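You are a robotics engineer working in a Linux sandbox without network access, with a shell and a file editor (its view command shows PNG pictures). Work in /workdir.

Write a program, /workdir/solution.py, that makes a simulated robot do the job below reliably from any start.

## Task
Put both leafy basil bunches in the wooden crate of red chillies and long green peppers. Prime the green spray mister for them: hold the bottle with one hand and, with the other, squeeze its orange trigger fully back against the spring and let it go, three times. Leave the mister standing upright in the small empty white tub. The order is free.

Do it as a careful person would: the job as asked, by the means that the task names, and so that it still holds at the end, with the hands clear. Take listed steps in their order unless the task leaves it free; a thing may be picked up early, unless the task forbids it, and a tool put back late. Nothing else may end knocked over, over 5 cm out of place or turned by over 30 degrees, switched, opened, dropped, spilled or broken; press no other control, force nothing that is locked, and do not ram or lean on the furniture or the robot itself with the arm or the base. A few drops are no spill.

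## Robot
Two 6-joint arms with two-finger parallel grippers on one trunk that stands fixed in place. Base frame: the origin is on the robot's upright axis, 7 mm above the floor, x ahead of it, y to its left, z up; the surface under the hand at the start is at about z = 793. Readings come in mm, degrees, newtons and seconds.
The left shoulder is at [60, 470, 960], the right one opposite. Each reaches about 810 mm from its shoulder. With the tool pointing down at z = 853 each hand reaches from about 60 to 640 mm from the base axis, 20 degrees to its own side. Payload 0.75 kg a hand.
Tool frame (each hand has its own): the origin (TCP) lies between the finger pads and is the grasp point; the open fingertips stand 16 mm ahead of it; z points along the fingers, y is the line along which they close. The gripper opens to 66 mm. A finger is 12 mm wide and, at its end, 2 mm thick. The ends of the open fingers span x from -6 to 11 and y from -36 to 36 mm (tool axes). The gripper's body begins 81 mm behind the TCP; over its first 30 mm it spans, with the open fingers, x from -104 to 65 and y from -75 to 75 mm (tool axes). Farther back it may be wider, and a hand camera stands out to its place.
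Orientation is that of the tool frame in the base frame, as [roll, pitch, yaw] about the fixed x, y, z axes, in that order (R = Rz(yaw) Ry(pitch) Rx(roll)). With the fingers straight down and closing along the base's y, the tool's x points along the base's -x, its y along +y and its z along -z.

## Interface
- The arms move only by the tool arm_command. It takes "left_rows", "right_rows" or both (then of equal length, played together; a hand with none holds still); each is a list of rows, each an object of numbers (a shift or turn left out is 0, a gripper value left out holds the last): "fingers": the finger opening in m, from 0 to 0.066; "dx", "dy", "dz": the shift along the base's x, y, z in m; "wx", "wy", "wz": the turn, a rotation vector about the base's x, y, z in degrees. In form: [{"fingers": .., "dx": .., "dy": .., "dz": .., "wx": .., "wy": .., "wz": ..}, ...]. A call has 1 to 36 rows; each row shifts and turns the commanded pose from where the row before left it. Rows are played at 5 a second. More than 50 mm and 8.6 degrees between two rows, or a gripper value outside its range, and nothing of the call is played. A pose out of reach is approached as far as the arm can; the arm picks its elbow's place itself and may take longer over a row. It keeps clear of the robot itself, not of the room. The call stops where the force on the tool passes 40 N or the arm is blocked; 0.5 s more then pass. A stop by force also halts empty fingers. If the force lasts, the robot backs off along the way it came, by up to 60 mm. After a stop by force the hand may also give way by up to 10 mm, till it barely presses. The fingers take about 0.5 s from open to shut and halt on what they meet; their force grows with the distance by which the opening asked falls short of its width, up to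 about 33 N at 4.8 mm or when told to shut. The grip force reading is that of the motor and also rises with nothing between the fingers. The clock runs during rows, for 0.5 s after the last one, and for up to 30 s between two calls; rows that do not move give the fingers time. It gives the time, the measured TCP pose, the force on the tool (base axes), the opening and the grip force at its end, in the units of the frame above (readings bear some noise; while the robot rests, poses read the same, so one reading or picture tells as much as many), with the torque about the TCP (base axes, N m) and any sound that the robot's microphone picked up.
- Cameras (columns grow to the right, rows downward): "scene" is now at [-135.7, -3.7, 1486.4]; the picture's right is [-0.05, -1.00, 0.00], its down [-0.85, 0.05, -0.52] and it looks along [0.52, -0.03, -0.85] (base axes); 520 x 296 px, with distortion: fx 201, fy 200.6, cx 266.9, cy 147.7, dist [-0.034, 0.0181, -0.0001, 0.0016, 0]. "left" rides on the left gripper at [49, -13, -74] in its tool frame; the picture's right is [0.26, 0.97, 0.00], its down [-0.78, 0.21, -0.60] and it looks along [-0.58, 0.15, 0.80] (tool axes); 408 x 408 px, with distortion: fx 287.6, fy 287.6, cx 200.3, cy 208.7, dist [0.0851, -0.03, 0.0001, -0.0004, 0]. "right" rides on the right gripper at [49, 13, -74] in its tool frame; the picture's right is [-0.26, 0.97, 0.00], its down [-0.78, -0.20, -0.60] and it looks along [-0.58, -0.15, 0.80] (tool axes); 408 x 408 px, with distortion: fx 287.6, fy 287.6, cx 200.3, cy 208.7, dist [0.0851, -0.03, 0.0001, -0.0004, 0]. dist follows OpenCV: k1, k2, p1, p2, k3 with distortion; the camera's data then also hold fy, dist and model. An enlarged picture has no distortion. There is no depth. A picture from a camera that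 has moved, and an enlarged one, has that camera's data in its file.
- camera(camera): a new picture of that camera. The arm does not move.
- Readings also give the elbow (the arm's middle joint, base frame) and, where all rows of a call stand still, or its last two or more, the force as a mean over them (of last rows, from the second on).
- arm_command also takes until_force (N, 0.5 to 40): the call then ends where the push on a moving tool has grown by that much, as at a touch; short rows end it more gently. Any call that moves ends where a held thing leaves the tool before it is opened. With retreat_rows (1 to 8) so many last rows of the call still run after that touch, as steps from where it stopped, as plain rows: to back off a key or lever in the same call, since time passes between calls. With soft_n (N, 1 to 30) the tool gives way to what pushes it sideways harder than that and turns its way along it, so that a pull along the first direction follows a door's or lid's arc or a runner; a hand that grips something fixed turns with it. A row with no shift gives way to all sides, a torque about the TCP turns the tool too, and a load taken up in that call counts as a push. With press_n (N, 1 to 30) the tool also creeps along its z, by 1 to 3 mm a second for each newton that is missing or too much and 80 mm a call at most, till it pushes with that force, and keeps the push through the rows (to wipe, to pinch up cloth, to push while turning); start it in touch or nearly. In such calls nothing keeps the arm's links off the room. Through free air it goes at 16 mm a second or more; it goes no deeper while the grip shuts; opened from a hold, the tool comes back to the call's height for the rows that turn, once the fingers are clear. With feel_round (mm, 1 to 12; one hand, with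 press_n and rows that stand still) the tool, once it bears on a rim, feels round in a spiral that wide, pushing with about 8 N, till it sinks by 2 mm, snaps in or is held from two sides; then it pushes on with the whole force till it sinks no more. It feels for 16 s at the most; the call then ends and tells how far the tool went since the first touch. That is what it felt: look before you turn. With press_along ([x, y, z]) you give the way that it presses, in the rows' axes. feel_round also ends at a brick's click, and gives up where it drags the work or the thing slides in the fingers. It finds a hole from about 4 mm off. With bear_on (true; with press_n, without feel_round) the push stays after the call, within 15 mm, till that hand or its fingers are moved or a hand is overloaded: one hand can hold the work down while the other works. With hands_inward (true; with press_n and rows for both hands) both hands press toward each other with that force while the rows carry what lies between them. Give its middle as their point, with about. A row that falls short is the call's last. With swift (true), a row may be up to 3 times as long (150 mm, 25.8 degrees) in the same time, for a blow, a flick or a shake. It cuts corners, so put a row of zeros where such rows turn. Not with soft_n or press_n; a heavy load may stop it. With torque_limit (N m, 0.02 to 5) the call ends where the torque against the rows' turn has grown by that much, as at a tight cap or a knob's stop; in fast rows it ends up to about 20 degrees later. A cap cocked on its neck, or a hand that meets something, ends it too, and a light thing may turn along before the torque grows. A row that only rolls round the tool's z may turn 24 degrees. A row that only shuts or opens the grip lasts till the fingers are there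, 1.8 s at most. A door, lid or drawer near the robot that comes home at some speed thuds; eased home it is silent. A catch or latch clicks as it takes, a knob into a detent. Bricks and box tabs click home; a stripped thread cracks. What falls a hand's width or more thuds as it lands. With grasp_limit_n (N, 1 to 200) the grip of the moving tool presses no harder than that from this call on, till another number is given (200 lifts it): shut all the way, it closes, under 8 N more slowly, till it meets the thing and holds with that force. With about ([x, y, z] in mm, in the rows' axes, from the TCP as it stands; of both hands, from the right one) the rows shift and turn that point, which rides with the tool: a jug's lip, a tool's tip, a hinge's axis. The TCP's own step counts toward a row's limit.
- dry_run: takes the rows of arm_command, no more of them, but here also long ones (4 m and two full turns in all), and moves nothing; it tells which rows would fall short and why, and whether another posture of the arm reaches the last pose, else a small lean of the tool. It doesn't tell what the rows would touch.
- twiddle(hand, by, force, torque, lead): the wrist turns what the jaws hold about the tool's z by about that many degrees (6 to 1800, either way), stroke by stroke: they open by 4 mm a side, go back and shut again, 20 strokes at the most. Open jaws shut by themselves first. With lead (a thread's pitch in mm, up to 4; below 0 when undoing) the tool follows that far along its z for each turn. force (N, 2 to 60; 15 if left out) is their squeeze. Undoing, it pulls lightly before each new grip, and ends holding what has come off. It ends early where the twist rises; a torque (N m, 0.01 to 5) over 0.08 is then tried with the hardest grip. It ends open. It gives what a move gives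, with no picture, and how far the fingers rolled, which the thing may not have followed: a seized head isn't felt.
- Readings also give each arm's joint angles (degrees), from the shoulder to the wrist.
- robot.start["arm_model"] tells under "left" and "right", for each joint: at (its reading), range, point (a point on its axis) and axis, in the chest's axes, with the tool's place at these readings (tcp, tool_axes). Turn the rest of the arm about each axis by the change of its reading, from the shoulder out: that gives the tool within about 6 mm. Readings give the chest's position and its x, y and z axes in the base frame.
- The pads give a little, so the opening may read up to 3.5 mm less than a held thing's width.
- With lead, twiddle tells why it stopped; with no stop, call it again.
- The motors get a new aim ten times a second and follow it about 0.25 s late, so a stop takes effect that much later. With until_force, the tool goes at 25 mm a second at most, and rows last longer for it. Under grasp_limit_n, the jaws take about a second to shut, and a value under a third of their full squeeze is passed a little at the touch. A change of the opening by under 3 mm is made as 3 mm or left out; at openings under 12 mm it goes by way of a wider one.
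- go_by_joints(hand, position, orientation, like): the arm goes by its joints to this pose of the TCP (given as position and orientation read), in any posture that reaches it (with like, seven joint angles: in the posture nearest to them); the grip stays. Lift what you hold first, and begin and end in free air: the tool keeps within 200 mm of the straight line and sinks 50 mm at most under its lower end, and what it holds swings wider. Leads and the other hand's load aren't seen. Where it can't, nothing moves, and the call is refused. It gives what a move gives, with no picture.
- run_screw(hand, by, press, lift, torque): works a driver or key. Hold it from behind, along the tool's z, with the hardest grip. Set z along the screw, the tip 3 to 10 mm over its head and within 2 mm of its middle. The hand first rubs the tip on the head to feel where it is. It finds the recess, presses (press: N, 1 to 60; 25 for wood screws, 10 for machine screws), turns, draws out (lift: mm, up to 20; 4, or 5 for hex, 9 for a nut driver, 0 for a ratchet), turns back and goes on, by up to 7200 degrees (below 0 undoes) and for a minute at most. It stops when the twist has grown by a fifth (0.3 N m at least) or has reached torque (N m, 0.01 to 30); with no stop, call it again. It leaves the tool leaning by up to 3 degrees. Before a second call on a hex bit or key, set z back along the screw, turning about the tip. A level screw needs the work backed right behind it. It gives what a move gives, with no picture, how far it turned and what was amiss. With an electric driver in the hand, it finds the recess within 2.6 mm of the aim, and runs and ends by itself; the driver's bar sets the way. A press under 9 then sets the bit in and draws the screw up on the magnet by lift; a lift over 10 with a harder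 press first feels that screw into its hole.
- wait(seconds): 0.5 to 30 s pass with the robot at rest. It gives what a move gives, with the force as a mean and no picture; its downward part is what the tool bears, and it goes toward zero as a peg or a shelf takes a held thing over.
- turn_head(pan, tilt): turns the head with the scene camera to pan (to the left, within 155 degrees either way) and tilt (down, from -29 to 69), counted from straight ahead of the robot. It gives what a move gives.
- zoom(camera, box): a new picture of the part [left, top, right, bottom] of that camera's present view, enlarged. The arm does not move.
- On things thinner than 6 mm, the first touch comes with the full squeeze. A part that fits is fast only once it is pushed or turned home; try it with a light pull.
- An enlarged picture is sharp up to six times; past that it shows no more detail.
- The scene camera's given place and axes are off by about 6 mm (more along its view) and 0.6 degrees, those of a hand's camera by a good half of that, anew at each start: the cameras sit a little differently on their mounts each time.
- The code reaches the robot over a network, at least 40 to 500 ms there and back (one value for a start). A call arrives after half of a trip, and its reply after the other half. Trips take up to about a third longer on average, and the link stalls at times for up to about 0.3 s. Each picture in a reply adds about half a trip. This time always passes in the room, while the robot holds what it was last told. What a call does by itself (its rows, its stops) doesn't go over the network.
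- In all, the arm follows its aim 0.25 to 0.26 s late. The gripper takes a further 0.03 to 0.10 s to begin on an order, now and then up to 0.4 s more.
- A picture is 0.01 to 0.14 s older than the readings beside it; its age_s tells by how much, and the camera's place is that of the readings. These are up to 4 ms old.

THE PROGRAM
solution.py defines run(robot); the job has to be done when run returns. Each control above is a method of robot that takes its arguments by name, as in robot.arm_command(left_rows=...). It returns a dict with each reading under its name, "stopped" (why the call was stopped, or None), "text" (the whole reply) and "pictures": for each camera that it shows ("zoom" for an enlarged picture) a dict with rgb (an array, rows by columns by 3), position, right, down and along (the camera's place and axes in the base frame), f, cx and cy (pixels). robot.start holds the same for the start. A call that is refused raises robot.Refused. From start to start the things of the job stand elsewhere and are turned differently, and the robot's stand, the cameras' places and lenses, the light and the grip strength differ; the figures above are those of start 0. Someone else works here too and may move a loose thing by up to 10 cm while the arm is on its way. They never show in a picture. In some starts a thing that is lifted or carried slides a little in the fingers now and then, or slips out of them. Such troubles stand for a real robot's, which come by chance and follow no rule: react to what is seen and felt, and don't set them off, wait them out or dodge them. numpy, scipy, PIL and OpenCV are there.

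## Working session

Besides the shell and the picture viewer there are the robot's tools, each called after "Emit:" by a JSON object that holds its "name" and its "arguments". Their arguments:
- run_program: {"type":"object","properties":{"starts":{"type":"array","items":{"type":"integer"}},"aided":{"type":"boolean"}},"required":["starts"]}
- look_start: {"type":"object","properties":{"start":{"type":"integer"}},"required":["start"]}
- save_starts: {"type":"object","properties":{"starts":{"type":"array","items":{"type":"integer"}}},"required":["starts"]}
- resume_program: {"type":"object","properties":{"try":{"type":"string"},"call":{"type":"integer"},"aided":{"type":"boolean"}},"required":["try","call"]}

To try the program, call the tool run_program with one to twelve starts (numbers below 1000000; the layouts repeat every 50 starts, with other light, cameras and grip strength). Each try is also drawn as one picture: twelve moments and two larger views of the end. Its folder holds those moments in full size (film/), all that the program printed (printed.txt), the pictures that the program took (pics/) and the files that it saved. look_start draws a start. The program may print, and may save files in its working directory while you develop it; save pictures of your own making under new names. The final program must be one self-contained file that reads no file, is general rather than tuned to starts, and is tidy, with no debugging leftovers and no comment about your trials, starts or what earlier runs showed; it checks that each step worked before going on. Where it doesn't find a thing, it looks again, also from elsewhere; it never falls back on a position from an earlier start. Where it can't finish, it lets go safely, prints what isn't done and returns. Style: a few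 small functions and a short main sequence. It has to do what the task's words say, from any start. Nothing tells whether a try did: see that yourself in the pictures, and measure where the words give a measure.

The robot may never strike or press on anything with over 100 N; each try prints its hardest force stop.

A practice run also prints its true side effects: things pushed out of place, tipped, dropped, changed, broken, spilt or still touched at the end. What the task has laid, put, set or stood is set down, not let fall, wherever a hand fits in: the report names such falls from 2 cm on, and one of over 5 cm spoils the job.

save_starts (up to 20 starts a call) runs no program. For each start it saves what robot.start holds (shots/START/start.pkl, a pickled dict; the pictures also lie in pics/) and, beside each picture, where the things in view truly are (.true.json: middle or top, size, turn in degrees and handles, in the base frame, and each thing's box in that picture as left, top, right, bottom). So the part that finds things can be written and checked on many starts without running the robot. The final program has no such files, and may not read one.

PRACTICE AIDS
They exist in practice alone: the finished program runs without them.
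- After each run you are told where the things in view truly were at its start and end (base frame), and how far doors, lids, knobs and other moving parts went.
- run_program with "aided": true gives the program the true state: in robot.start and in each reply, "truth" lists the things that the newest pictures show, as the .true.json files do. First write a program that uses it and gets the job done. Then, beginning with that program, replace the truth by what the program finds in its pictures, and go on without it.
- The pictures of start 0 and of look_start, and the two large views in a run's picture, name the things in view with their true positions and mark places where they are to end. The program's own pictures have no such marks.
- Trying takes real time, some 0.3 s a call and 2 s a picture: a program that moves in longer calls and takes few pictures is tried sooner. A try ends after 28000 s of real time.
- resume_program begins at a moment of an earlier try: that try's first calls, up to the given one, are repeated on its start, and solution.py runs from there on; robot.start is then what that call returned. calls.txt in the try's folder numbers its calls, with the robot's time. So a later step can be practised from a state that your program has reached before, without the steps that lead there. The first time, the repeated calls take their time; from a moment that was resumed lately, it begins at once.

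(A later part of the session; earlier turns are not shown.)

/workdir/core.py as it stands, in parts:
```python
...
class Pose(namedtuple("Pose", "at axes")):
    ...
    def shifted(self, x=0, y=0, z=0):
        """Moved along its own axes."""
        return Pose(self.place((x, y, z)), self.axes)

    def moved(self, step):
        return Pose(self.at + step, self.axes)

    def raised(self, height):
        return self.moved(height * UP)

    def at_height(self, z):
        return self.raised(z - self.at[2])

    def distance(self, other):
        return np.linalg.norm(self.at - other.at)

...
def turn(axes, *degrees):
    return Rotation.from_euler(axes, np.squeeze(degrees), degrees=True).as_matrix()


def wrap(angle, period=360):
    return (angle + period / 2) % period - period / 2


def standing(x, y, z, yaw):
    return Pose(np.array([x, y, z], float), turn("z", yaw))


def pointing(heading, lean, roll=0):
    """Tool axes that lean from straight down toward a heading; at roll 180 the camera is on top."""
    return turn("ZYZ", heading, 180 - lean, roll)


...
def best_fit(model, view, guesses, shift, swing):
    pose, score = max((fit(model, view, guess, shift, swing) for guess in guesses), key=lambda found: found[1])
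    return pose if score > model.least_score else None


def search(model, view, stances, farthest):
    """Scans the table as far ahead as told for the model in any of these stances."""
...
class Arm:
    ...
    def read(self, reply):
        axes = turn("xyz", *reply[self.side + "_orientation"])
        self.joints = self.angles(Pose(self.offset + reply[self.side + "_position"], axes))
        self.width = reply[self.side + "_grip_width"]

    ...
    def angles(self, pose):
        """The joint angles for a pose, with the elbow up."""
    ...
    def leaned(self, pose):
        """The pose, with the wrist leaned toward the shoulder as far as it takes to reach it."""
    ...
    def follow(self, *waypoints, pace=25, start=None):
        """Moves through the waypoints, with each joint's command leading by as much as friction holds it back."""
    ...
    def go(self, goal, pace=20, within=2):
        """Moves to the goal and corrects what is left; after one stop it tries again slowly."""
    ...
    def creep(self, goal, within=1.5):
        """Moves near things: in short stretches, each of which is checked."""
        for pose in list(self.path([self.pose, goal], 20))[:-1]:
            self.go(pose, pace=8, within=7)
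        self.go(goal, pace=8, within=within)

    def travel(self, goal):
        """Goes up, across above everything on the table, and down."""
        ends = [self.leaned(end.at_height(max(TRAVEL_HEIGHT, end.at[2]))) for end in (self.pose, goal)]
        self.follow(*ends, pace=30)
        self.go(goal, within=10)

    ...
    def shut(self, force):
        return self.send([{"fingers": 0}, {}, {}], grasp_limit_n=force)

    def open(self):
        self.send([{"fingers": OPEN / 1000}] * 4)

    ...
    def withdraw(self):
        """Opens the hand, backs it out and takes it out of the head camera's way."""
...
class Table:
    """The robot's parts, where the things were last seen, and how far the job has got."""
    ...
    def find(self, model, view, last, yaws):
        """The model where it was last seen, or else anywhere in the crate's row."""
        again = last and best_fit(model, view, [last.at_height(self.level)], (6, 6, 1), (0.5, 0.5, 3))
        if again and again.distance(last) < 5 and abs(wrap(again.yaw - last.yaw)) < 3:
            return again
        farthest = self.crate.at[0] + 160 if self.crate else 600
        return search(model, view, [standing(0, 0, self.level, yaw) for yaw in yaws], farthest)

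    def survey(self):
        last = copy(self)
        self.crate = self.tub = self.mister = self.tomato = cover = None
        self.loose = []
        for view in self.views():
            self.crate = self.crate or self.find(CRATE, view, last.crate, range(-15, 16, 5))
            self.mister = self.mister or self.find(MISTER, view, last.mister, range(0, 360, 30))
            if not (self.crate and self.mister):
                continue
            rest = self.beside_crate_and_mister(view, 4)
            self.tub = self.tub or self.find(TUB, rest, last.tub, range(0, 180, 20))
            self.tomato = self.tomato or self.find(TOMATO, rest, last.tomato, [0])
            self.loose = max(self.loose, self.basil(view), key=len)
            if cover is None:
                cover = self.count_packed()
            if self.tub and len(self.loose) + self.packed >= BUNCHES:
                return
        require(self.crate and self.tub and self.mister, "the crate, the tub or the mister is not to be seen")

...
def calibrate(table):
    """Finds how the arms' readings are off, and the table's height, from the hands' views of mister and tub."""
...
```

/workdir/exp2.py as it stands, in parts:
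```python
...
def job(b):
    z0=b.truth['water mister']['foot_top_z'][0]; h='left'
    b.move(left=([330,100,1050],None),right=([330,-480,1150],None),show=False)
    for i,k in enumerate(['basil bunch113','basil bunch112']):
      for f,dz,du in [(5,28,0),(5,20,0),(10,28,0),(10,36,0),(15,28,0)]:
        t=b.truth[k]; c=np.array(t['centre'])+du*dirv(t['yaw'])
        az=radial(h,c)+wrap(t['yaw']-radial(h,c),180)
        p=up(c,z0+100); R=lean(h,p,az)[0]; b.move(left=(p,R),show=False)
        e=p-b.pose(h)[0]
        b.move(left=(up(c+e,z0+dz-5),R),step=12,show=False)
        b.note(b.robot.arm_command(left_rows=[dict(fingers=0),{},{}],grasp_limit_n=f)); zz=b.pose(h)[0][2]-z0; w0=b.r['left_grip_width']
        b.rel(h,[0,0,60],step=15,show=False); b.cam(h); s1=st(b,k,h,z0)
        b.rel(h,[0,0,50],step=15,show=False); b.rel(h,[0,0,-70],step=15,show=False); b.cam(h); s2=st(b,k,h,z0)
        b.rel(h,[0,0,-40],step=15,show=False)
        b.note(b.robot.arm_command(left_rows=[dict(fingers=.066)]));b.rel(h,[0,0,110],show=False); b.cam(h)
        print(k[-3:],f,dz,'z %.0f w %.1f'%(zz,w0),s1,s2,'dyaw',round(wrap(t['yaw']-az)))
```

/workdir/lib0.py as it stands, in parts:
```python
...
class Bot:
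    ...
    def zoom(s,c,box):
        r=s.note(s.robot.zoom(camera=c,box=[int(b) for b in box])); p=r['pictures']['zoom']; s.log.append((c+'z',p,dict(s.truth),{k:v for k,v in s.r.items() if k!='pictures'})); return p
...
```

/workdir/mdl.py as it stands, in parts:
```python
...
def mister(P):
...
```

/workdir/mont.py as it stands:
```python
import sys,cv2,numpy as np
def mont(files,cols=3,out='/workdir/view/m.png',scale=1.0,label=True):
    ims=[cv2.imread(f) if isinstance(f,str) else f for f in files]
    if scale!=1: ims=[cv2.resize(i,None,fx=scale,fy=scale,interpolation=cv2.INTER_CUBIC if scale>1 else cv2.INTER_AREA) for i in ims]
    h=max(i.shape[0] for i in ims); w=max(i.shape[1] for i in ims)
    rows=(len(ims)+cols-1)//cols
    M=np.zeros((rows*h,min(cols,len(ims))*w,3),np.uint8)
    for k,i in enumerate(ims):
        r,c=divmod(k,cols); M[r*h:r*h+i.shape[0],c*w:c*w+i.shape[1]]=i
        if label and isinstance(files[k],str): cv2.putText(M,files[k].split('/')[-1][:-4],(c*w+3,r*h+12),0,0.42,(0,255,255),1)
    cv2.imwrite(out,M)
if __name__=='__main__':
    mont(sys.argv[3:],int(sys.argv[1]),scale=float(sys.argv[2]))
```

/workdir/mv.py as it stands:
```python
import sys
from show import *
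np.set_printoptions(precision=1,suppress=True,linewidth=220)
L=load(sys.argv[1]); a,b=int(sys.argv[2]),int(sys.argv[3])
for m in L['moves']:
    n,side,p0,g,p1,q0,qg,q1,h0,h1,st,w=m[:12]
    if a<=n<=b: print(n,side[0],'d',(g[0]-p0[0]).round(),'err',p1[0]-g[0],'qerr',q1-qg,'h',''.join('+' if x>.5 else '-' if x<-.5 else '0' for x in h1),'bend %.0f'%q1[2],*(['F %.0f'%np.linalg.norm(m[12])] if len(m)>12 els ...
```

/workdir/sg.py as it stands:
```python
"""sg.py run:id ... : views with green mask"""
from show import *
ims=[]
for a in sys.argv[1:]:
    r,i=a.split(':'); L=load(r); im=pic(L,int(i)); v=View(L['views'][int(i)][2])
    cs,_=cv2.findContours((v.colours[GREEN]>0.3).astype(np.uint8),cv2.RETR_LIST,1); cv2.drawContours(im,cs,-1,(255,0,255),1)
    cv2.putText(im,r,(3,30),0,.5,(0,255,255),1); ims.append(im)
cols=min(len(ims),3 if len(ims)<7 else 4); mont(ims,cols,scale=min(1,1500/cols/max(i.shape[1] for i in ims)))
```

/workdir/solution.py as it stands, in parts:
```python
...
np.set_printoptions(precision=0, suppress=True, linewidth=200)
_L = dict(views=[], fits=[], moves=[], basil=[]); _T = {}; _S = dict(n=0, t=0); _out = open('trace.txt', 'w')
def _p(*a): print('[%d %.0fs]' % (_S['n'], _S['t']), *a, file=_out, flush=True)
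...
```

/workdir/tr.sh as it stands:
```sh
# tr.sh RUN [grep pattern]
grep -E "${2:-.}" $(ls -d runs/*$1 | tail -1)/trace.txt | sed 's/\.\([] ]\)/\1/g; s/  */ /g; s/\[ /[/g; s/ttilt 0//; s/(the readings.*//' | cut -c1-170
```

View /workdir/view/m.png

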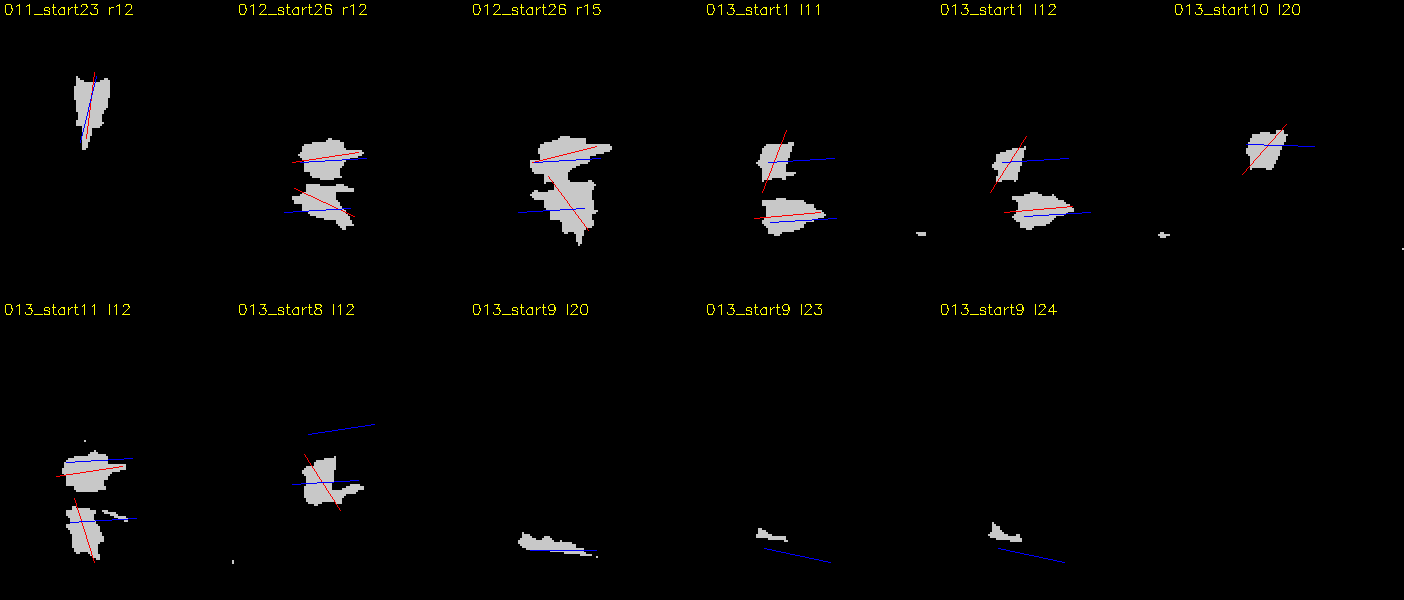

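```bash
cd /workdir && sh tr.sh 013_start9 'fit crate|misreading' | head -12; python3 mv.py 013_start9 78 112 | cut -c1-170; python3 sg.py 013_start9:17 013_start9:19 013_start9:20 013_start9:23 013_start9:24 013_start9:25
```

```text
[7 13s] fit crate scene v1 0.29 [421 332 800] yaw -1 tilt 0 moved [1 -8 -0] ERR [13 4 -7] -1  
[11 26s] misreading left [-0.9, 0.2, -3.9, 6.3, 3.7, -2.3]
[14 31s] misreading left [-0.5, 0.3, -3.9, 4.1, 4.9, -4.5]
[17 37s] misreading left [-0.4, 1.0, -3.9, 10.1, 3.2, -6.0]
[22 50s] misreading right [-1.7, 0.2, 1.7, 0.8, 7.2, -8.6]
[25 57s] misreading right [-1.4, -0.6, 1.5, -1.1, 5.5, -7.4]
[28 63s] misreading right [-1.8, -1.3, 1.0, -4.4, 2.6, -6.7]
[31 70s] fit crate scene v9 0.30 [417 338 806] yaw -0 tilt 0 moved [-4 6 0] ERR [9 10 -1] -0  
[31 70s] fit crate scene v9 0.30 [416 338 806] yaw -0 tilt 0 moved [-4 6 0] ERR [8 10 -1] -0  
[43 97s] fit crate scene v13 0.30 [417 338 806] yaw -0 tilt 0 moved [0 1 0] ERR [9 10 -1] -0  
[68 152s] fit crate scene v17 0.30 [417 339 806] yaw -0 tilt 0 moved [0 0 0] ERR [9 11 -1] -0  
[93 194s] fit crate scene v21 0.31 [419 340 806] yaw -0 tilt 1 moved [2 2 0] ERR [10 11 -1] -1  
78 l d [ 2.  0. -2.] err [-0.5 -0.3 -2.1] qerr [-0.1  0.2  0.1 -0.1 -0.2 -0.2] h ++-+-- bend 83 F 16
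79 l d [1. 0. 2.] err [0.9 0.6 1.1] qerr [ 0.1 -0.1 -0.1  0.2  0.1  0. ] h +--+++ bend 83 F 9
80 l d [  1.   2. -15.] err [-0.5 -1.4 -0.4] qerr [-0.2 -0.   0.1  0.1 -0.4 -0. ] h ++++-- bend 84 F 7
81 l d [  1.   3. -15.] err [-0.5 -0.6  2.7] qerr [-0.1 -0.3 -0.1  0.   0.3 -0.1] h ++++-- bend 85 F 8
82 l d [  1.   2. -18.] err [-0.3  0.7 -1.1] qerr [ 0.   0.1  0.1  0.  -0.   0. ] h ++++-- bend 86 F 9
83 l d [  1.   1. -14.] err [-0.9 -1.5  1.9] qerr [-0.2 -0.2 -0.1 -0.1  0.1 -0.3] h ++++-- bend 87 F 10
85 l d [ 0.  0. 95.] err [  0.9   2.1 -65.2] qerr [  0.4   5.2   5.4   0.2 -10.3  -0.6] h 000000 bend 86 F 4
87 l d [-1. -2. 20.] err [-0.4  1.2 -2.7] qerr [ 0.1  0.4 -0.  -0.2  0.2  0. ] h ----++ bend 84 F 10
88 l d [-1. -4. 23.] err [ 0.  -2.1  0.4] qerr [-0.2  0.2 -0.3  0.2  0.  -0.1] h ----++ bend 82 F 10
89 l d [-1. -0. 19.] err [0.3 1.  0.2] qerr [ 0.  -0.4  0.5  0.2 -0.5 -0.1] h ----++ bend 80 F 10
91 l d [-28. 388. 238.] err [ 3.3 -4.   3.2] qerr [-2.2  1.4 -1.8  1.3  1.6 -1.6] h ++--+- bend 81 F 12
92 l d [-3.  4. -3.] err [-2.6 -1.2  4.5] qerr [-0.1 -1.  -0.1 -0.  -0.1 -0.2] h +-+--+ bend 82 F 15
95 l d [  66. -358.  -24.] err [14.1  5.3 -7.4] qerr [ 2.5  1.1 -0.2 -1.6 -0.5  1.6] h -+--++ bend 40 F 26
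96 l d [ -14.   -5. -167.] err [-2.8  3.1  0.7] qerr [ 0.  -0.8  1.  -0.1 -0.2  0.3] h -+++-- bend 79 F 8
98 l d [-12. -13. -56.] err [-2.3  2.1  0.6] qerr [-0.2 -0.8  1.   0.3 -0.6 -0. ] h -+++-- bend 86 F 7
99 l d [ 2. -2. -1.] err [-0.7 -0.2 -1.7] qerr [-0.2  0.2  0.1  0.2 -0.1 -0.2] h ++--+0 bend 85 F 16
101 l d [-19. -16. -18.] err [2.4 0.6 1. ] qerr [ 0.4  0.2 -0.5 -0.1  0.5  0.2] h -++--- bend 85 F 8
102 l d [-2. -1. -1.] err [ 0.4 -0.8  1.2] qerr [-0.1 -0.1 -0.1  0.2 -0.1 -0.1] h --++-- bend 86 F 19
103 l d [ -0.   0. -15.] err [-0.9 -0.2 -0.3] qerr [-0.1  0.2 -0.2 -0.   0.4 -0.2] h 0++0-0 bend 87 F 7
104 l d [  1.   0. -15.] err [-0.6 -0.3  0.6] qerr [-0.1 -0.2  0.1  0.  -0.1 -0.1] h +++--+ bend 88 F 8
105 l d [  0.   0. -16.] err [-0.8  1.3 -0.5] qerr [ 0.  -0.3  0.6 -0.  -0.4  0.2] h +++--+ bend 90 F 5
106 l d [  1.  -1. -15.] err [ 0.2 -0.1  0.3] qerr [ 0.1 -0.  -0.  -0.3 -0.   0.3] h +++--- bend 90 F 7
108 l d [ 0.  0. 97.] err [ 0.5 -2.2 -2. ] qerr [-0.   0.7 -0.7 -0.3  0.3  0.2] h +---+- bend 82 F 10
109 l d [ 59. 132.   2.] err [-0.6 -1.9  3.7] qerr [-0.8 -0.4 -0.2  1.   0.2 -0.8] h +-++-- bend 95 F 16
110 l d [  1.   2. -46.] err [ 0.8  0.3 19.8] qerr [ 0.3 -2.4 -0.9 -0.3  2.2  0.6] h 000000 bend 98 F 3
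112 l d [-0.  0. 15.] err [-0.1 -0.1 -2.2] qerr [-0.   0.4 -0.1  0.   0.  -0. ] h 0--0+0 bend 97 F 10
```

View /workdir/view/m.png

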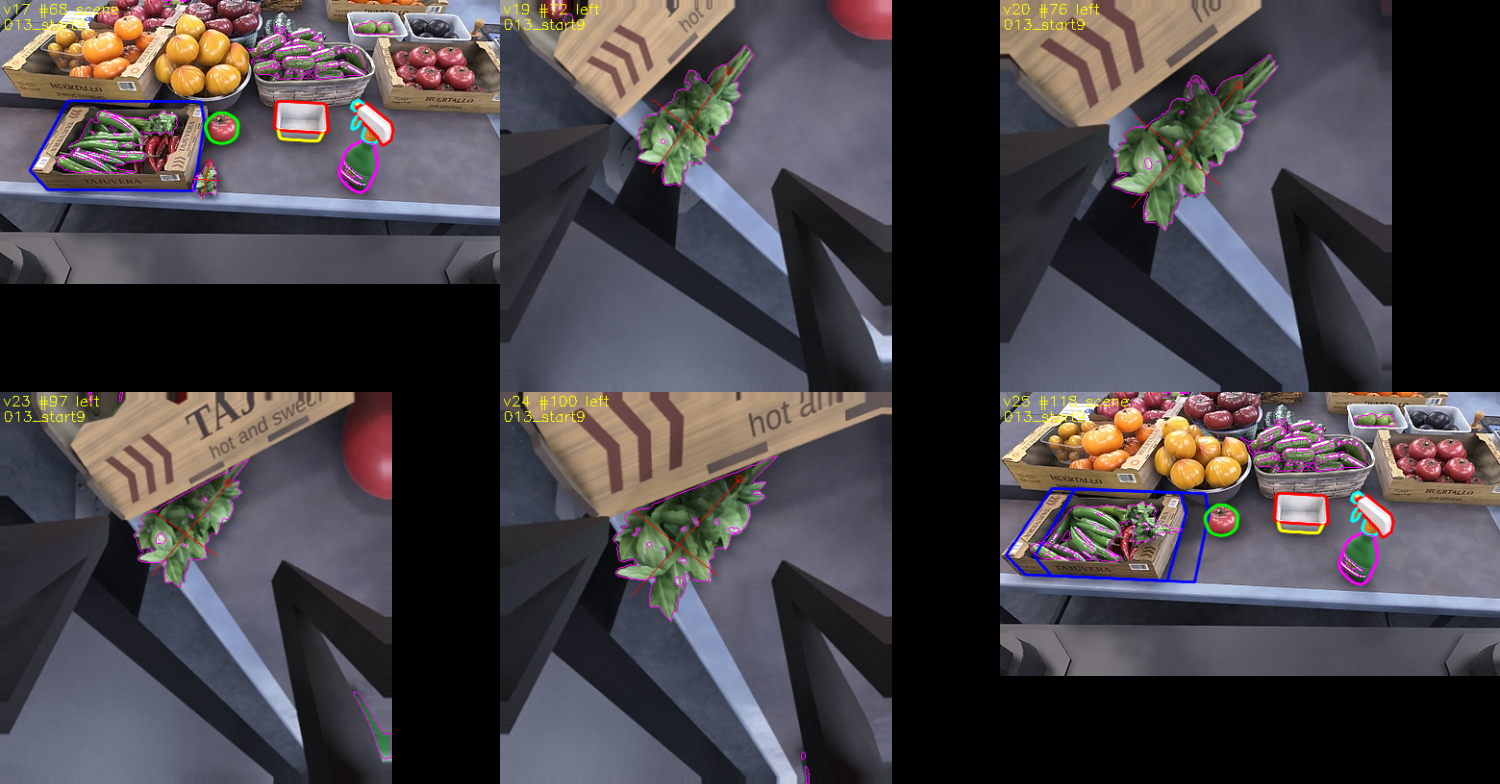

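```bash
cd /workdir && sed -n 106,113p runs/013_start9/calls.txt | cut -c1-400; cat > peek.py <<'E'
def run(robot):
    robot.camera(camera="left")
    r=robot.zoom(camera="scene", box=[130,120,280,220])
    for t in r['truth']:
        if 'basil' in t['name'] or 'chilli crate' in t['name']: print({k:t[k] for k in t if k!='box'})
E
cp peek.py solution.py
```

```text
106 214.9 s arm_command
107 216.5 s arm_command
108 219.2 s arm_command
109 222.3 s arm_command
110 224.7 s arm_command
111 226.4 s arm_command
112 227.7 s arm_command
113 229.1 s arm_command
```

Emit:
{"name": "resume_program", "arguments": {"try": "013_start9", "call": 109, "aided": true}}

```text
start 9: the program ran to its end; ended at 223 s after 2 calls; force stops 0; side effects: chilli crate was pushed out of place; basil is still touched; picture: runs/014_start9/film.png
truly, at the start (base frame, mm): basil bunch middle [343.0, 81.0, 843.0], turned -3.0 degrees; chilli crate middle [408.0, 328.0, 848.0], turned -93.0 degrees; basil bunch middle [306.0, -38.0, 835.0], turned 172.0 degrees; water mister middle [342.0, -230.0, 919.0], turned -143.0 degrees; water mister trigger middle [367.0, -211.0, 987.0], turned to -0.0 degrees (shut 0.0, open 20.0); small serving tub top [505.0, -112.0, 810.0], turned 86.0 degrees; red chilli middle [325.0, 262.0, 820.0], turned 105.0 degrees; red chilli middle [406.0, 221.0, 835.0], turned -178.0 degrees; red chilli middle [383.0, 249.0, 819.0], turned 179.0 degrees; red chilli middle [390.0, 231.0, 822.0], turned -172.0 degrees; small serving tub middle [505.0, -112.0, 834.0], turned 86.0 degrees; red chilli middle [408.0, 259.0, 836.0], turned -172.0 degrees; yellow oxheart tomato middle [555.0, 191.0, 945.0], turned -81.0 degrees; pink beef tomato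 middle [477.0, 102.0, 843.0], turned -84.0 degrees; red chilli middle [450.0, 203.0, 820.0], turned 170.0 degrees; long green pepper middle [372.0, 348.0, 858.0], turned 82.0 degrees
truly, at the end (base frame, mm): basil bunch middle [373.0, 251.0, 903.0], turned -76.0 degrees; chilli crate middle [422.0, 396.0, 848.0], turned -94.0 degrees; basil bunch middle [478.0, 333.0, 882.0], turned 89.0 degrees; water mister middle [342.0, -230.0, 919.0], turned -143.0 degrees; water mister trigger middle [367.0, -211.0, 987.0], turned to -0.0 degrees (shut 0.0, open 20.0); small serving tub top [505.0, -112.0, 810.0], turned 86.0 degrees; red chilli middle [394.0, 247.0, 821.0], turned -18.0 degrees; red chilli middle [414.0, 287.0, 835.0], turned 178.0 degrees; red chilli middle [366.0, 288.0, 820.0], turned 1.0 degrees; red chilli middle [406.0, 263.0, 818.0], turned -23.0 degrees; red chilli middle [401.0, 299.0, 821.0], turned -176.0 degrees; red chilli middle [395.0, 317.0, 819.0], turned 178.0 degrees; red chilli middle [460.0, 267.0, 821.0], turned 166.0 degrees; red chilli middle [337.0, 332.0, 820.0], turned 103.0 degrees; red chilli middle [420.0, 326.0, 833.0], turned -174.0 degrees; red chilli middle [452.0, 316.0, 822.0], turned 163.0 degrees
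truly, parts that move: water mister trigger turns from 0 (shut) to 20 (open) degrees: -0 at the start, -0 to -0 on the way, -0 at the end
{'name': 'basil bunch', 'centre': [373.0, 251.0, 903.0], 'size': [113.0, 60.0, 72.0], 'yaw': -76.0, 'tilt': 135, 'foot_top_z': [836.0, 970.0]}
{'name': 'chilli crate', 'centre': [422.0, 396.0, 848.0], 'size': [364.0, 243.0, 82.0], 'yaw': -94.0, 'tilt': 0, 'foot_top_z': [807.0, 889.0]}
{'name': 'basil bunch', 'centre': [478.0, 333.0, 882.0], 'size': [112.0, 60.0, 57.0], 'yaw': 89.0, 'tilt': 15, 'foot_top_z': [840.0, 925.0]}
```

```bash
cd /workdir && python3 - <<'E'
import glob,cv2
from mont import mont
f=sorted(glob.glob('runs/014_start9/pics/*.png')); print(f[-3:])
mont([cv2.imread(x) for x in f[-2:]],2)
E
```

```text
['runs/014_start9/pics/138_left.png', 'runs/014_start9/pics/139_zoom.png']
```

View /workdir/view/m.png

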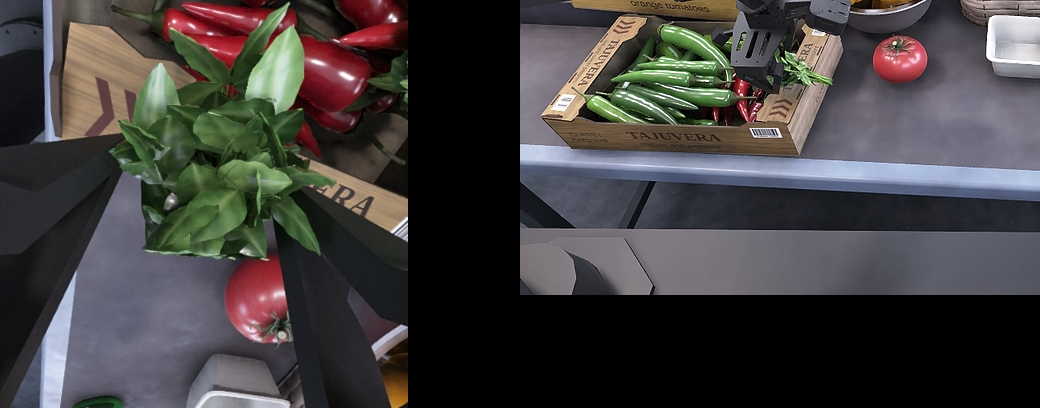

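```bash
cd /workdir && python3 - <<'E'
s=open('core.py').read()
old=s[s.index('        again = last and best_fit'):s.index('    def survey(self):')]
new='''        pose = last and best_fit(model, view, [last.at_height(self.level)], (6, 6, 1), (0.5, 0.5, 3))
        if not pose or pose.distance(last) > 5 or abs(wrap(pose.yaw - last.yaw)) > 3:
            farthest = self.crate.at[0] + 160 if self.crate else 600
            pose = search(model, view, [standing(0, 0, self.level, yaw) for yaw in yaws], farthest)
        return pose and standing(*pose.at[:2], self.level, pose.yaw)

'''
s=s.replace(old,new)
open('core.py','w').write(s)
E
cat > exp7.py <<'E'

def run(robot):
    np.set_printoptions(precision=0, suppress=True)
    out=open('trace.txt','w')
    table=Table(robot); table.left.withdraw(); table.right.withdraw(); table.survey(); calibrate(table); table.survey()
    def T():
        r=robot.camera(camera='scene')['truth']
        return {t['name']+(str(int(t['size'][0])) if 'basil' in t['name'] else ''):t for t in r if 'centre' in t}
    t=T(); m=t['water mister']; true=np.array([*m['centre'][:2],m['foot_top_z'][0]])+10*turn('z',m['yaw'])[:,0]
    off=table.mister.at-true; z0=true[2]; print('off',off,file=out)
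    arm=table.left
    for name in ('basil bunch113','basil bunch112'):
        def B():
            r=robot.camera(camera='left')['truth']
            return [x for x in r if 'basil' in x['name'] and str(int(x['size'][0])) in name][0]
        b=t[name]; first=True
        for along,h in [(-30,27),(-20,27),(-10,27),(0,27),(10,27),(20,27),(-20,21),(-10,21),(0,21),(10,21),(20,21),(35,21)]:
            p=standing(*b['centre'][:2],z0,b['yaw']).shifted(along,0,h).moved(off)
            g=min([arm.leaned(Pose(p.at,pointing(b['yaw']+f,0))) for f in (0,180)],key=lambda g:abs(arm.angles(g)[5]))
            try:
                if first: arm.travel(g.raised(70)); first=False
                arm.go(g.raised(60)); arm.creep(g,within=3); b0=B(); arm.shut(8); w=arm.width; b1=B()
                arm.go(g.raised(50),pace=12,within=6); arm.follow(g.raised(50).moved((-30,0,0)),g.raised(50),pace=18); b2=B(); z=arm.pose.at[2]-off[2]
                print(name,along,h,'tilt0',b['tilt'],b0['tilt'],'pushed',np.subtract(b0['centre'],b['centre']),'w',w,arm.width,'dyaw',wrap(b1['yaw']-b0['yaw']),'tilt',b1['tilt'],b2['tilt'],'foot below tcp %.0f'%(z-b2['foot_top_z'][0]),file=out,flush=True)
                arm.go(g,pace=8,within=5)
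            except Trouble as e: print(name,along,h,e,file=out,flush=True)
            arm.open(); arm.go(g.raised(70),within=6); b=B()
E
cat core.py exp7.py > solution.py
```

```text
(no output)
```

Emit:
{"name": "run_program", "arguments": {"starts": [35,12], "aided": true}}

```text
start 35: the program crashed; ended at 378 s after 250 calls; force stops 1, the hardest at 40 N; side effects: mister tipped; basil on the floor; mister on the floor; basil on the floor; picture: runs/015_start35/film.png
truly, at the start (base frame, mm): basil bunch middle [328.0, 109.0, 842.0], turned 4.0 degrees; chilli crate middle [365.0, 361.0, 846.0], turned -86.0 degrees; basil bunch middle [314.0, -16.0, 834.0], turned 118.0 degrees; water mister middle [313.0, -192.0, 918.0], turned 27.0 degrees; water mister trigger middle [286.0, -206.0, 986.0], turned to -0.0 degrees (shut 0.0, open 20.0); small serving tub top [478.0, -33.0, 808.0], turned -86.0 degrees; red chilli middle [375.0, 255.0, 834.0], turned -171.0 degrees; yellow oxheart tomato middle [527.0, 242.0, 944.0], turned -74.0 degrees; red chilli middle [368.0, 228.0, 816.0], turned -14.0 degrees; red chilli middle [358.0, 263.0, 820.0], turned -166.0 degrees; red chilli middle [349.0, 280.0, 817.0], turned -174.0 degrees; red chilli middle [290.0, 286.0, 818.0], turned 111.0 degrees; red chilli middle [274.0, 283.0, 816.0], turned 102.0 degrees; red chilli middle [373.0, 293.0, 834.0], turned -166.0 degrees; red chilli middle [431.0, 277.0, 856.0], turned -147.0 degrees; red chilli middle [421.0, 242.0, 819.0], turned 176.0 degrees
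truly, at the end (base frame, mm): basil bunch middle [183.0, -60.0, 82.0], turned -122.0 degrees; chilli crate middle [365.0, 361.0, 846.0], turned -86.0 degrees; water mister middle [-946.0, -728.0, 28.0], turned -105.0 degrees; small serving tub top [478.0, -33.0, 808.0], turned -86.0 degrees; long green pepper middle [266.0, 388.0, 832.0], turned 93.0 degrees; red chilli middle [349.0, 280.0, 817.0], turned -174.0 degrees; long green pepper middle [286.0, 385.0, 829.0], turned 89.0 degrees; long green pepper middle [281.0, 418.0, 874.0], turned -106.0 degrees; red chilli middle [358.0, 263.0, 820.0], turned -166.0 degrees; long green pepper middle [271.0, 441.0, 864.0], turned -95.0 degrees; long green pepper middle [327.0, 377.0, 857.0], turned 88.0 degrees; long green pepper middle [305.0, 416.0, 865.0], turned -95.0 degrees; long green pepper middle [298.0, 426.0, 849.0], turned -103.0 degrees; red chilli middle [375.0, 255.0, 834.0], turned -171.0 degrees; red chilli middle [360.0, 314.0, 816.0], turned -173.0 degrees; long green pepper middle [329.0, 416.0, 880.0], turned 98.0 degrees
truly, parts that move: water mister trigger turns from 0 (shut) to 20 (open) degrees: -0 at the start, -0 to -0 on the way, -0 at the end
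Traceback (most recent call last):
  File "solution.py", line 926, in run
    arm.open(); arm.go(g.raised(70),within=6); b=B()
                ~~~~~~^^^^^^^^^^^^^^^^^^^^^^^
  File "solution.py", line 488, in go
    require(self.pose.distance(goal) < within + 8, f"the {self.side} arm did not get to its place")
    ~~~~~~~^^^^^^^^^^^^^^^^^^^^^^^^^^^^^^^^^^^^^^^^^^^^^^^^^^^^^^^^^^^^^^^^^^^^^^^^^^^^^^^^^^^^^^^^
  File "solution.py", line 37, in require
    raise Trouble(complaint)
<run_path>.Trouble: the left arm did not get to its place

start 12: the program ran to its end; ended at 527 s after 422 calls; force stops 3, the hardest at 40 N; side effects: basil bunch was let fall 5 cm into its place; picture: runs/015_start12/film.png
truly, at the start (base frame, mm): basil bunch middle [366.0, 116.0, 827.0], turned -5.0 degrees; chilli crate middle [439.0, 360.0, 832.0], turned -95.0 degrees; basil bunch middle [344.0, -75.0, 820.0], turned 112.0 degrees; water mister middle [357.0, -218.0, 903.0], turned -151.0 degrees; water mister trigger middle [384.0, -203.0, 971.0], turned to -0.0 degrees (shut 0.0, open 20.0); small serving tub top [495.0, -58.0, 794.0], turned -102.0 degrees; red chilli middle [434.0, 253.0, 819.0], turned -180.0 degrees; red chilli middle [354.0, 296.0, 804.0], turned 103.0 degrees; red chilli middle [418.0, 264.0, 806.0], turned -174.0 degrees; red chilli middle [412.0, 282.0, 803.0], turned 178.0 degrees; pink beef tomato middle [501.0, 132.0, 827.0], turned -86.0 degrees; yellow oxheart tomato middle [582.0, 218.0, 930.0], turned -83.0 degrees; small serving tub middle [495.0, -58.0, 819.0], turned -102.0 degrees; yellow oxheart tomato middle [599.0, 129.0, 915.0], turned -80.0 degrees; red chilli middle [437.0, 291.0, 820.0], turned -174.0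 degrees; red chilli middle [492.0, 267.0, 841.0], turned -156.0 degrees
truly, at the end (base frame, mm): basil bunch middle [361.0, 17.0, 827.0], turned 1.0 degrees; chilli crate middle [439.0, 360.0, 832.0], turned -95.0 degrees; basil bunch middle [324.0, -127.0, 820.0], turned 126.0 degrees; water mister middle [357.0, -218.0, 903.0], turned -151.0 degrees; small serving tub top [495.0, -58.0, 794.0], turned -102.0 degrees; small serving tub middle [495.0, -58.0, 819.0], turned -102.0 degrees; pink beef tomato middle [501.0, 132.0, 827.0], turned -86.0 degrees; pickling cucumber middle [622.0, -49.0, 892.0], turned 85.0 degrees; pickling cucumber middle [628.0, -78.0, 895.0], turned 117.0 degrees; pickling cucumber middle [627.0, -119.0, 857.0], turned -161.0 degrees; pickling cucumber middle [629.0, -78.0, 940.0], turned 89.0 degrees; pickling cucumber middle [628.0, -124.0, 812.0], turned -87.0 degrees; pickling cucumber middle [633.0, -165.0, 892.0], turned -85.0 degrees; pickling cucumber middle [633.0, -19.0, 883.0], turned 134.0 degrees; pickling cucumber middle [641.0, -156.0, 921.0], turned -69.0 degrees; pickling cucumber middle [642.0, 7.0, 916.0], turned 84.0 degrees
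truly, parts that move: water mister trigger turns from 0 (shut) to 20 (open) degrees: -0 at the start, -0 to -0 on the way, -0 at the end
```

```bash
cd /workdir && sh tr.sh 015_start35 | sed 's/basil bunch//'; sh tr.sh 015_start12 | sed 's/basil bunch//'
```

```text
off [12 5 -1]
113 -30 27 tilt0 0 0 pushed [1 -10 0] w 55.8 55.8 dyaw 1.0 tilt 0 0 foot below tcp 26
113 -20 27 tilt0 0 0 pushed [1 -9 0] w 56.7 56.7 dyaw 1.0 tilt 0 1 foot below tcp 24
113 -10 27 tilt0 0 0 pushed [2 -10 0] w 53.7 53.7 dyaw 0.0 tilt 0 0 foot below tcp 23
113 0 27 tilt0 0 0 pushed [1 -12 0] w 48.0 48.0 dyaw -5.0 tilt 0 1 foot below tcp 27
113 10 27 tilt0 0 0 pushed [-1 -8 0] w 43.2 42.9 dyaw -8.0 tilt 0 1 foot below tcp 23
113 20 27 tilt0 0 0 pushed [-1 -3 0] w 34.2 28.5 dyaw -9.0 tilt 0 48 foot below tcp 83
113 -20 21 the left arm did not get to its place
113 -10 21 tilt0 0 0 pushed [-2 -12 0] w 49.8 49.8 dyaw -1.0 tilt 0 1 foot below tcp 16
113 0 21 tilt0 0 0 pushed [-4 -11 0] w 45.0 45.0 dyaw -6.0 tilt 0 0 foot below tcp 21
113 10 21 tilt0 0 0 pushed [-6 -7 0] w 41.7 41.7 dyaw -11.0 tilt 0 1 foot below tcp 18
113 20 21 stopped in row 6 (left hand): the held thing left the tool; the commanded pose is now the measured one
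113 35 21 stopped in row 7 (left hand): the held thing left the tool; the commanded pose is now the measured one
112 -30 27 tilt0 0 0 pushed [98 -252 -800] w 0.0 0.0 dyaw 0.0 tilt 0 0 foot below tcp 879
112 -20 27 the left arm did not get to its place
off [13 4 0]
113 -30 27 tilt0 0 0 pushed [-11 -67 0] w 0.0 0.0 dyaw 0.0 tilt 0 0 foot below tcp 77
113 -20 27 tilt0 0 0 pushed [0 0 0] w 55.1 55.1 dyaw 0.0 tilt 0 1 foot below tcp 25
113 -10 27 tilt0 0 0 pushed [0 0 0] w 54.0 53.2 dyaw 1.0 tilt 0 0 foot below tcp 24
113 0 27 tilt0 0 0 pushed [0 0 0] w 50.0 50.0 dyaw -1.0 tilt 0 0 foot below tcp 27
113 10 27 tilt0 0 0 pushed [0 0 0] w 45.1 45.1 dyaw -1.0 tilt 0 0 foot below tcp 26
113 20 27 tilt0 0 0 pushed [0 0 0] w 39.2 34.0 dyaw -1.0 tilt 0 58 foot below tcp 84
113 -20 21 tilt0 0 0 pushed [0 0 0] w 54.0 54.0 dyaw 0.0 tilt 0 0 foot below tcp 20
113 -10 21 tilt0 0 0 pushed [0 0 0] w 52.4 52.4 dyaw 0.0 tilt 0 0 foot below tcp 19
113 0 21 tilt0 0 0 pushed [0 0 0] w 50.8 50.8 dyaw 0.0 tilt 0 0 foot below tcp 16
113 10 21 tilt0 0 0 pushed [0 0 0] w 46.2 46.2 dyaw -1.0 tilt 0 0 foot below tcp 17
113 20 21 tilt0 0 0 pushed [0 0 0] w 42.1 42.1 dyaw -3.0 tilt 0 1 foot below tcp 18
113 35 21 tilt0 0 0 pushed [0 0 0] w 30.5 27.5 dyaw -2.0 tilt 0 44 foot below tcp 79
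112 -30 27 tilt0 0 0 pushed [0 0 0] w 53.5 53.7 dyaw 1.0 tilt 0 1 foot below tcp 22
112 -20 27 tilt0 0 0 pushed [0 0 0] w 54.3 54.3 dyaw 1.0 tilt 0 1 foot below tcp 21
112 -10 27 tilt0 0 0 pushed [0 0 0] w 54.8 54.8 dyaw 0.0 tilt 0 0 foot below tcp 26
112 0 27 stopped in row 1 (left hand): the force on the tool passed its limit at 40 N 
112 10 27 tilt0 0 0 pushed [0 0 0] w 40.2 40.2 dyaw 2.0 tilt 1 2 foot below tcp 23
112 20 27 tilt0 0 0 pushed [0 0 0] w 36.7 36.7 dyaw 5.0 tilt 0 1 foot below tcp 26
112 -20 21 tilt0 0 0 pushed [-1 -1 0] w 53.2 53.2 dyaw -1.0 tilt 0 0 foot below tcp 19
112 -10 21 the left arm did not get to its place
112 0 21 tilt0 0 0 pushed [-1 -1 0] w 47.2 46.2 dyaw 0.0 tilt 1 2 foot below tcp 18
112 10 21 tilt0 0 0 pushed [0 0 0] w 39.7 39.7 dyaw 1.0 tilt 2 2 foot below tcp 16
112 20 21 tilt0 0 0 pushed [0 0 0] w 35.1 34.8 dyaw 1.0 tilt 1 2 foot below tcp 17
112 35 21 tilt0 0 0 pushed [0 0 0] w 23.0 23.0 dyaw 3.0 tilt 0 1 foot below tcp 15
```

```bash
cd /workdir
sh tr.sh 013_start19 'shut|open|!!|PRINT|count' | cut -c1-110 | head -30; sh tr.sh 013_start19 'shut|open|!!|PRINT' | cut -c1-110 | tail -6; for s in 1 8 9 10 11 23 19 24; do sh tr.sh 013_start$s 'misreading' | cut -d' ' -f4- | tr '\n' ' '; sh tr.sh 013_start$s 'fit mister scene' | sed -n 2p | sed 's/.*ERR/ERR/'; done
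```

```text
[8 12s] count_packed [819 378] 0 level 800
[32 72s] count_packed [495 81] 0 level 792
[44 102s] shut right w 56.6 [279 -169 815] lean 8 q [56 32 101 -5 54 -131]
[49 119s] open right [326 -108 818]
[56 131s] count_packed [495 72] 0 level 792
[69 155s] shut right w 54.7 [330 -110 816] lean 0 q [53 39 87 0 53 -128]
[74 173s] open right [325 -109 822]
[81 184s] count_packed [477 72] 0 level 792
[91 203s] shut right w 54.4 [325 -105 813] lean 0 q [54 40 87 -0 53 57]
[95 211s] open right [329 -109 815]
[102 223s] count_packed [486 45] 0 level 792
[112 242s] shut right w 54.4 [327 -110 812] lean 0 q [53 40 87 0 53 53]
[116 251s] open right [326 -110 814]
[123 262s] count_packed [486 36] 0 level 792
[134 282s] shut right w 53.4 [333 -111 810] lean 0 q [52 40 87 0 53 49]
[138 291s] open right [328 -109 812]
[145 303s] count_packed [504 36] 0 level 792
[157 324s] shut right w 54.1 [325 -109 810] lean 0 q [53 40 88 0 52 53]
[161 332s] open right [329 -111 813]
[168 344s] count_packed [495 36] 0 level 792
[182 367s] shut right w 53.4 [329 -112 809] lean 0 q [53 40 88 0 52 54]
[186 376s] open right [329 -111 811]
[194 388s] count_packed [486 36] 0 level 792
[204 406s] shut right w 53.4 [332 -112 809] lean 0 q [52 40 87 0 53 52]
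[208 415s] open right [330 -110 812]
[215 427s] count_packed [486 36] 0 level 792
[230 451s] shut right w 53.8 [331 -109 808] lean 0 q [53 41 87 0 53 54]
[234 460s] open right [328 -112 810]
[242 472s] count_packed [486 36] 0 level 792
[253 492s] shut right w 53.8 [328 -111 809] lean 0 q [53 40 87 0 53 54]
[888 1681s] shut left w 57.0 [224 -98 819] lean 15 q [-76 62 47 -3 57 -99]
[891 1688s] !! [] stopped in row 5 (left hand): the held thing left the tool; the commanded pose is now the me
[891 1688s] PRINT stopped in row 5 (left hand): the held thing left the tool; the commanded pose is now the me
[892 1690s] open left [257 -26 920]
[916 1727s] PRINT the left arm did not get to its place
[928 1748s] PRINT the left arm did not get to its place
left [-1.5, -0.2, 1.3, 6.7, -4.5, -8.5] left [-1.3, -0.4, 0.9, 3.6, -4.3, -7.2] left [-1.7, -1.1, 0.8, 1.8, 2.2, -8.4] right [-2.2, -0.9, -1.1, 2.4, -5.4, -4.2] right [-3.3, -1.4, -0.5, -5.4, 1.3, -6.5] right [-3.7, -0.7, -0.7, -7.9, 2.8, -9.5] ERR [-4 -6 2] 0  
left [-4.2, -0.3, -4.3, 26.2, 1.2, -6.9] left [-5.3, -1.3, -4.0, 30.8, 16.2, -4.3] left [-5.0, -1.4, -3.6, 30.9, 16.5, -3.8] right [-1.7, 0.9, -1.7, 30.5, -7.2, -14.4] right [-2.4, -0.6, -1.6, 22.3, -8.8, -12.9] right [-4.0, -0.1, -1.7, 14.3, -4.9, -11.8] ERR [17 -2 0] 0  
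left [-0.9, 0.2, -3.9, 6.3, 3.7, -2.3] left [-0.5, 0.3, -3.9, 4.1, 4.9, -4.5] left [-0.4, 1.0, -3.9, 10.1, 3.2, -6.0] right [-1.7, 0.2, 1.7, 0.8, 7.2, -8.6] right [-1.4, -0.6, 1.5, -1.1, 5.5, -7.4] right [-1.8, -1.3, 1.0, -4.4, 2.6, -6.7] ERR [-1 8 -2] -0  
left [2.2, -0.2, -0.2, -7.6, -0.1, 6.4] left [2.1, -0.2, -0.3, -3.2, -0.1, 8.5] left [1.6, 0.1, 0.0, 4.8, 4.2, 10.4] right [-3.7, -0.5, -5.6, 3.1, 12.6, 3.7] right [-3.4, -0.8, -5.7, 1.5, 10.2, 2.9] right [-3.8, -1.5, -6.1, -6.4, 6.7, 3.5] ERR [13 1 -0] 0  
left [-2.7, -1.1, -1.3, 5.3, 14.7, 1.2] left [-3.2, -1.1, -0.7, 6.4, 22.5, 5.6] left [-3.7, -1.3, -0.8, 8.6, 27.8, 2.0] right [1.1, -0.6, -2.0, -0.7, 4.9, -5.3] right [0.9, -0.5, -3.1, 4.1, 5.0, -2.1] right [0.8, -0.2, -4.2, 6.6, 2.9, -1.3] ERR [5 13 1] -2  
left [-1.4, 1.1, -0.2, -0.1, 8.6, 8.5] left [0.0, 0.4, -1.7, -17.4, 2.8, -2.0] left [0.9, 1.4, -1.3, -20.5, -3.7, 8.5] right [0.9, 2.1, -0.4, -0.8, 11.3, 4.2] right [1.2, 1.5, -1.1, -0.1, 5.6, 2.4] right [1.2, 1.3, -0.9, -0.7, 2.9, 4.8] ERR [-6 6 3] 1  
left [-6.7, 1.2, -0.3, 30.9, 25.2, 9.1] left [-6.6, 1.0, -0.6, 26.2, 23.8, 9.8] left [-6.7, 0.1, -0.5, 18.8, 27.6, 6.8] right [-0.8, 0.6, -0.9, 1.5, 18.4, 4.0] right [-0.6, 0.7, -0.6, 2.1, 14.0, 6.9] right [-1.0, 0.9, -1.0, 2.0, 15.1, 5.0] ERR [5 7 1] 1  
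left [1.0, 1.0, 2.0, -2.8, -1.1, 0.3] left [1.0, 0.6, 2.4, -1.4, 1.9, -2.0] left [0.2, -0.1, 2.8, 0.6, 6.7, -8.0] right [-3.9, 1.6, 0.9, -4.5, 18.0, -2.6] right [-4.1, 1.9, 0.3, -3.6, 15.5, -4.2] right [-3.9, 2.4, 0.8, -2.5, 15.0, -4.2] ERR [-9 5 3] -0  
```

```bash
cd /workdir && cat > exp8.py <<'E'

def run(robot):
    import pickle
    table=Table(robot); table.left.withdraw(); table.right.withdraw(); L=[]
    for arm,sg in ((table.left,-1),(table.right,1)):
        for swing,r,z,lean,head in [(0,300,1120,0,0),(0,480,1100,0,0),(25,300,1120,10,0),(25,520,1060,10,0),(25,400,1100,60,0),(25,400,1100,60,60),(25,400,1100,60,-60),(45,400,1080,0,0),(45,400,1080,0,90),(45,400,1080,0,-90),(45,570,1100,20,0),(65,380,1090,20,-60),(65,560,1090,20,-40)]:
            p=standing(*arm.shoulder[:2],z,sg*swing).shifted(r)
            g=arm.leaned(Pose(p.at,pointing(sg*(swing+head),lean,180)))
            try: arm.travel(g)
            except Trouble as e: print(e)
            r=robot.camera(camera=arm.side); pic=r['pictures'][arm.side]; pic.pop('rgb')
            L.append((arm.side,arm.joints,pic,r['truth']))
        arm.withdraw()
    pickle.dump(L,open('log.pkl','wb'))
E
cat core.py exp8.py > solution.py
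```

```text
(no output)
```

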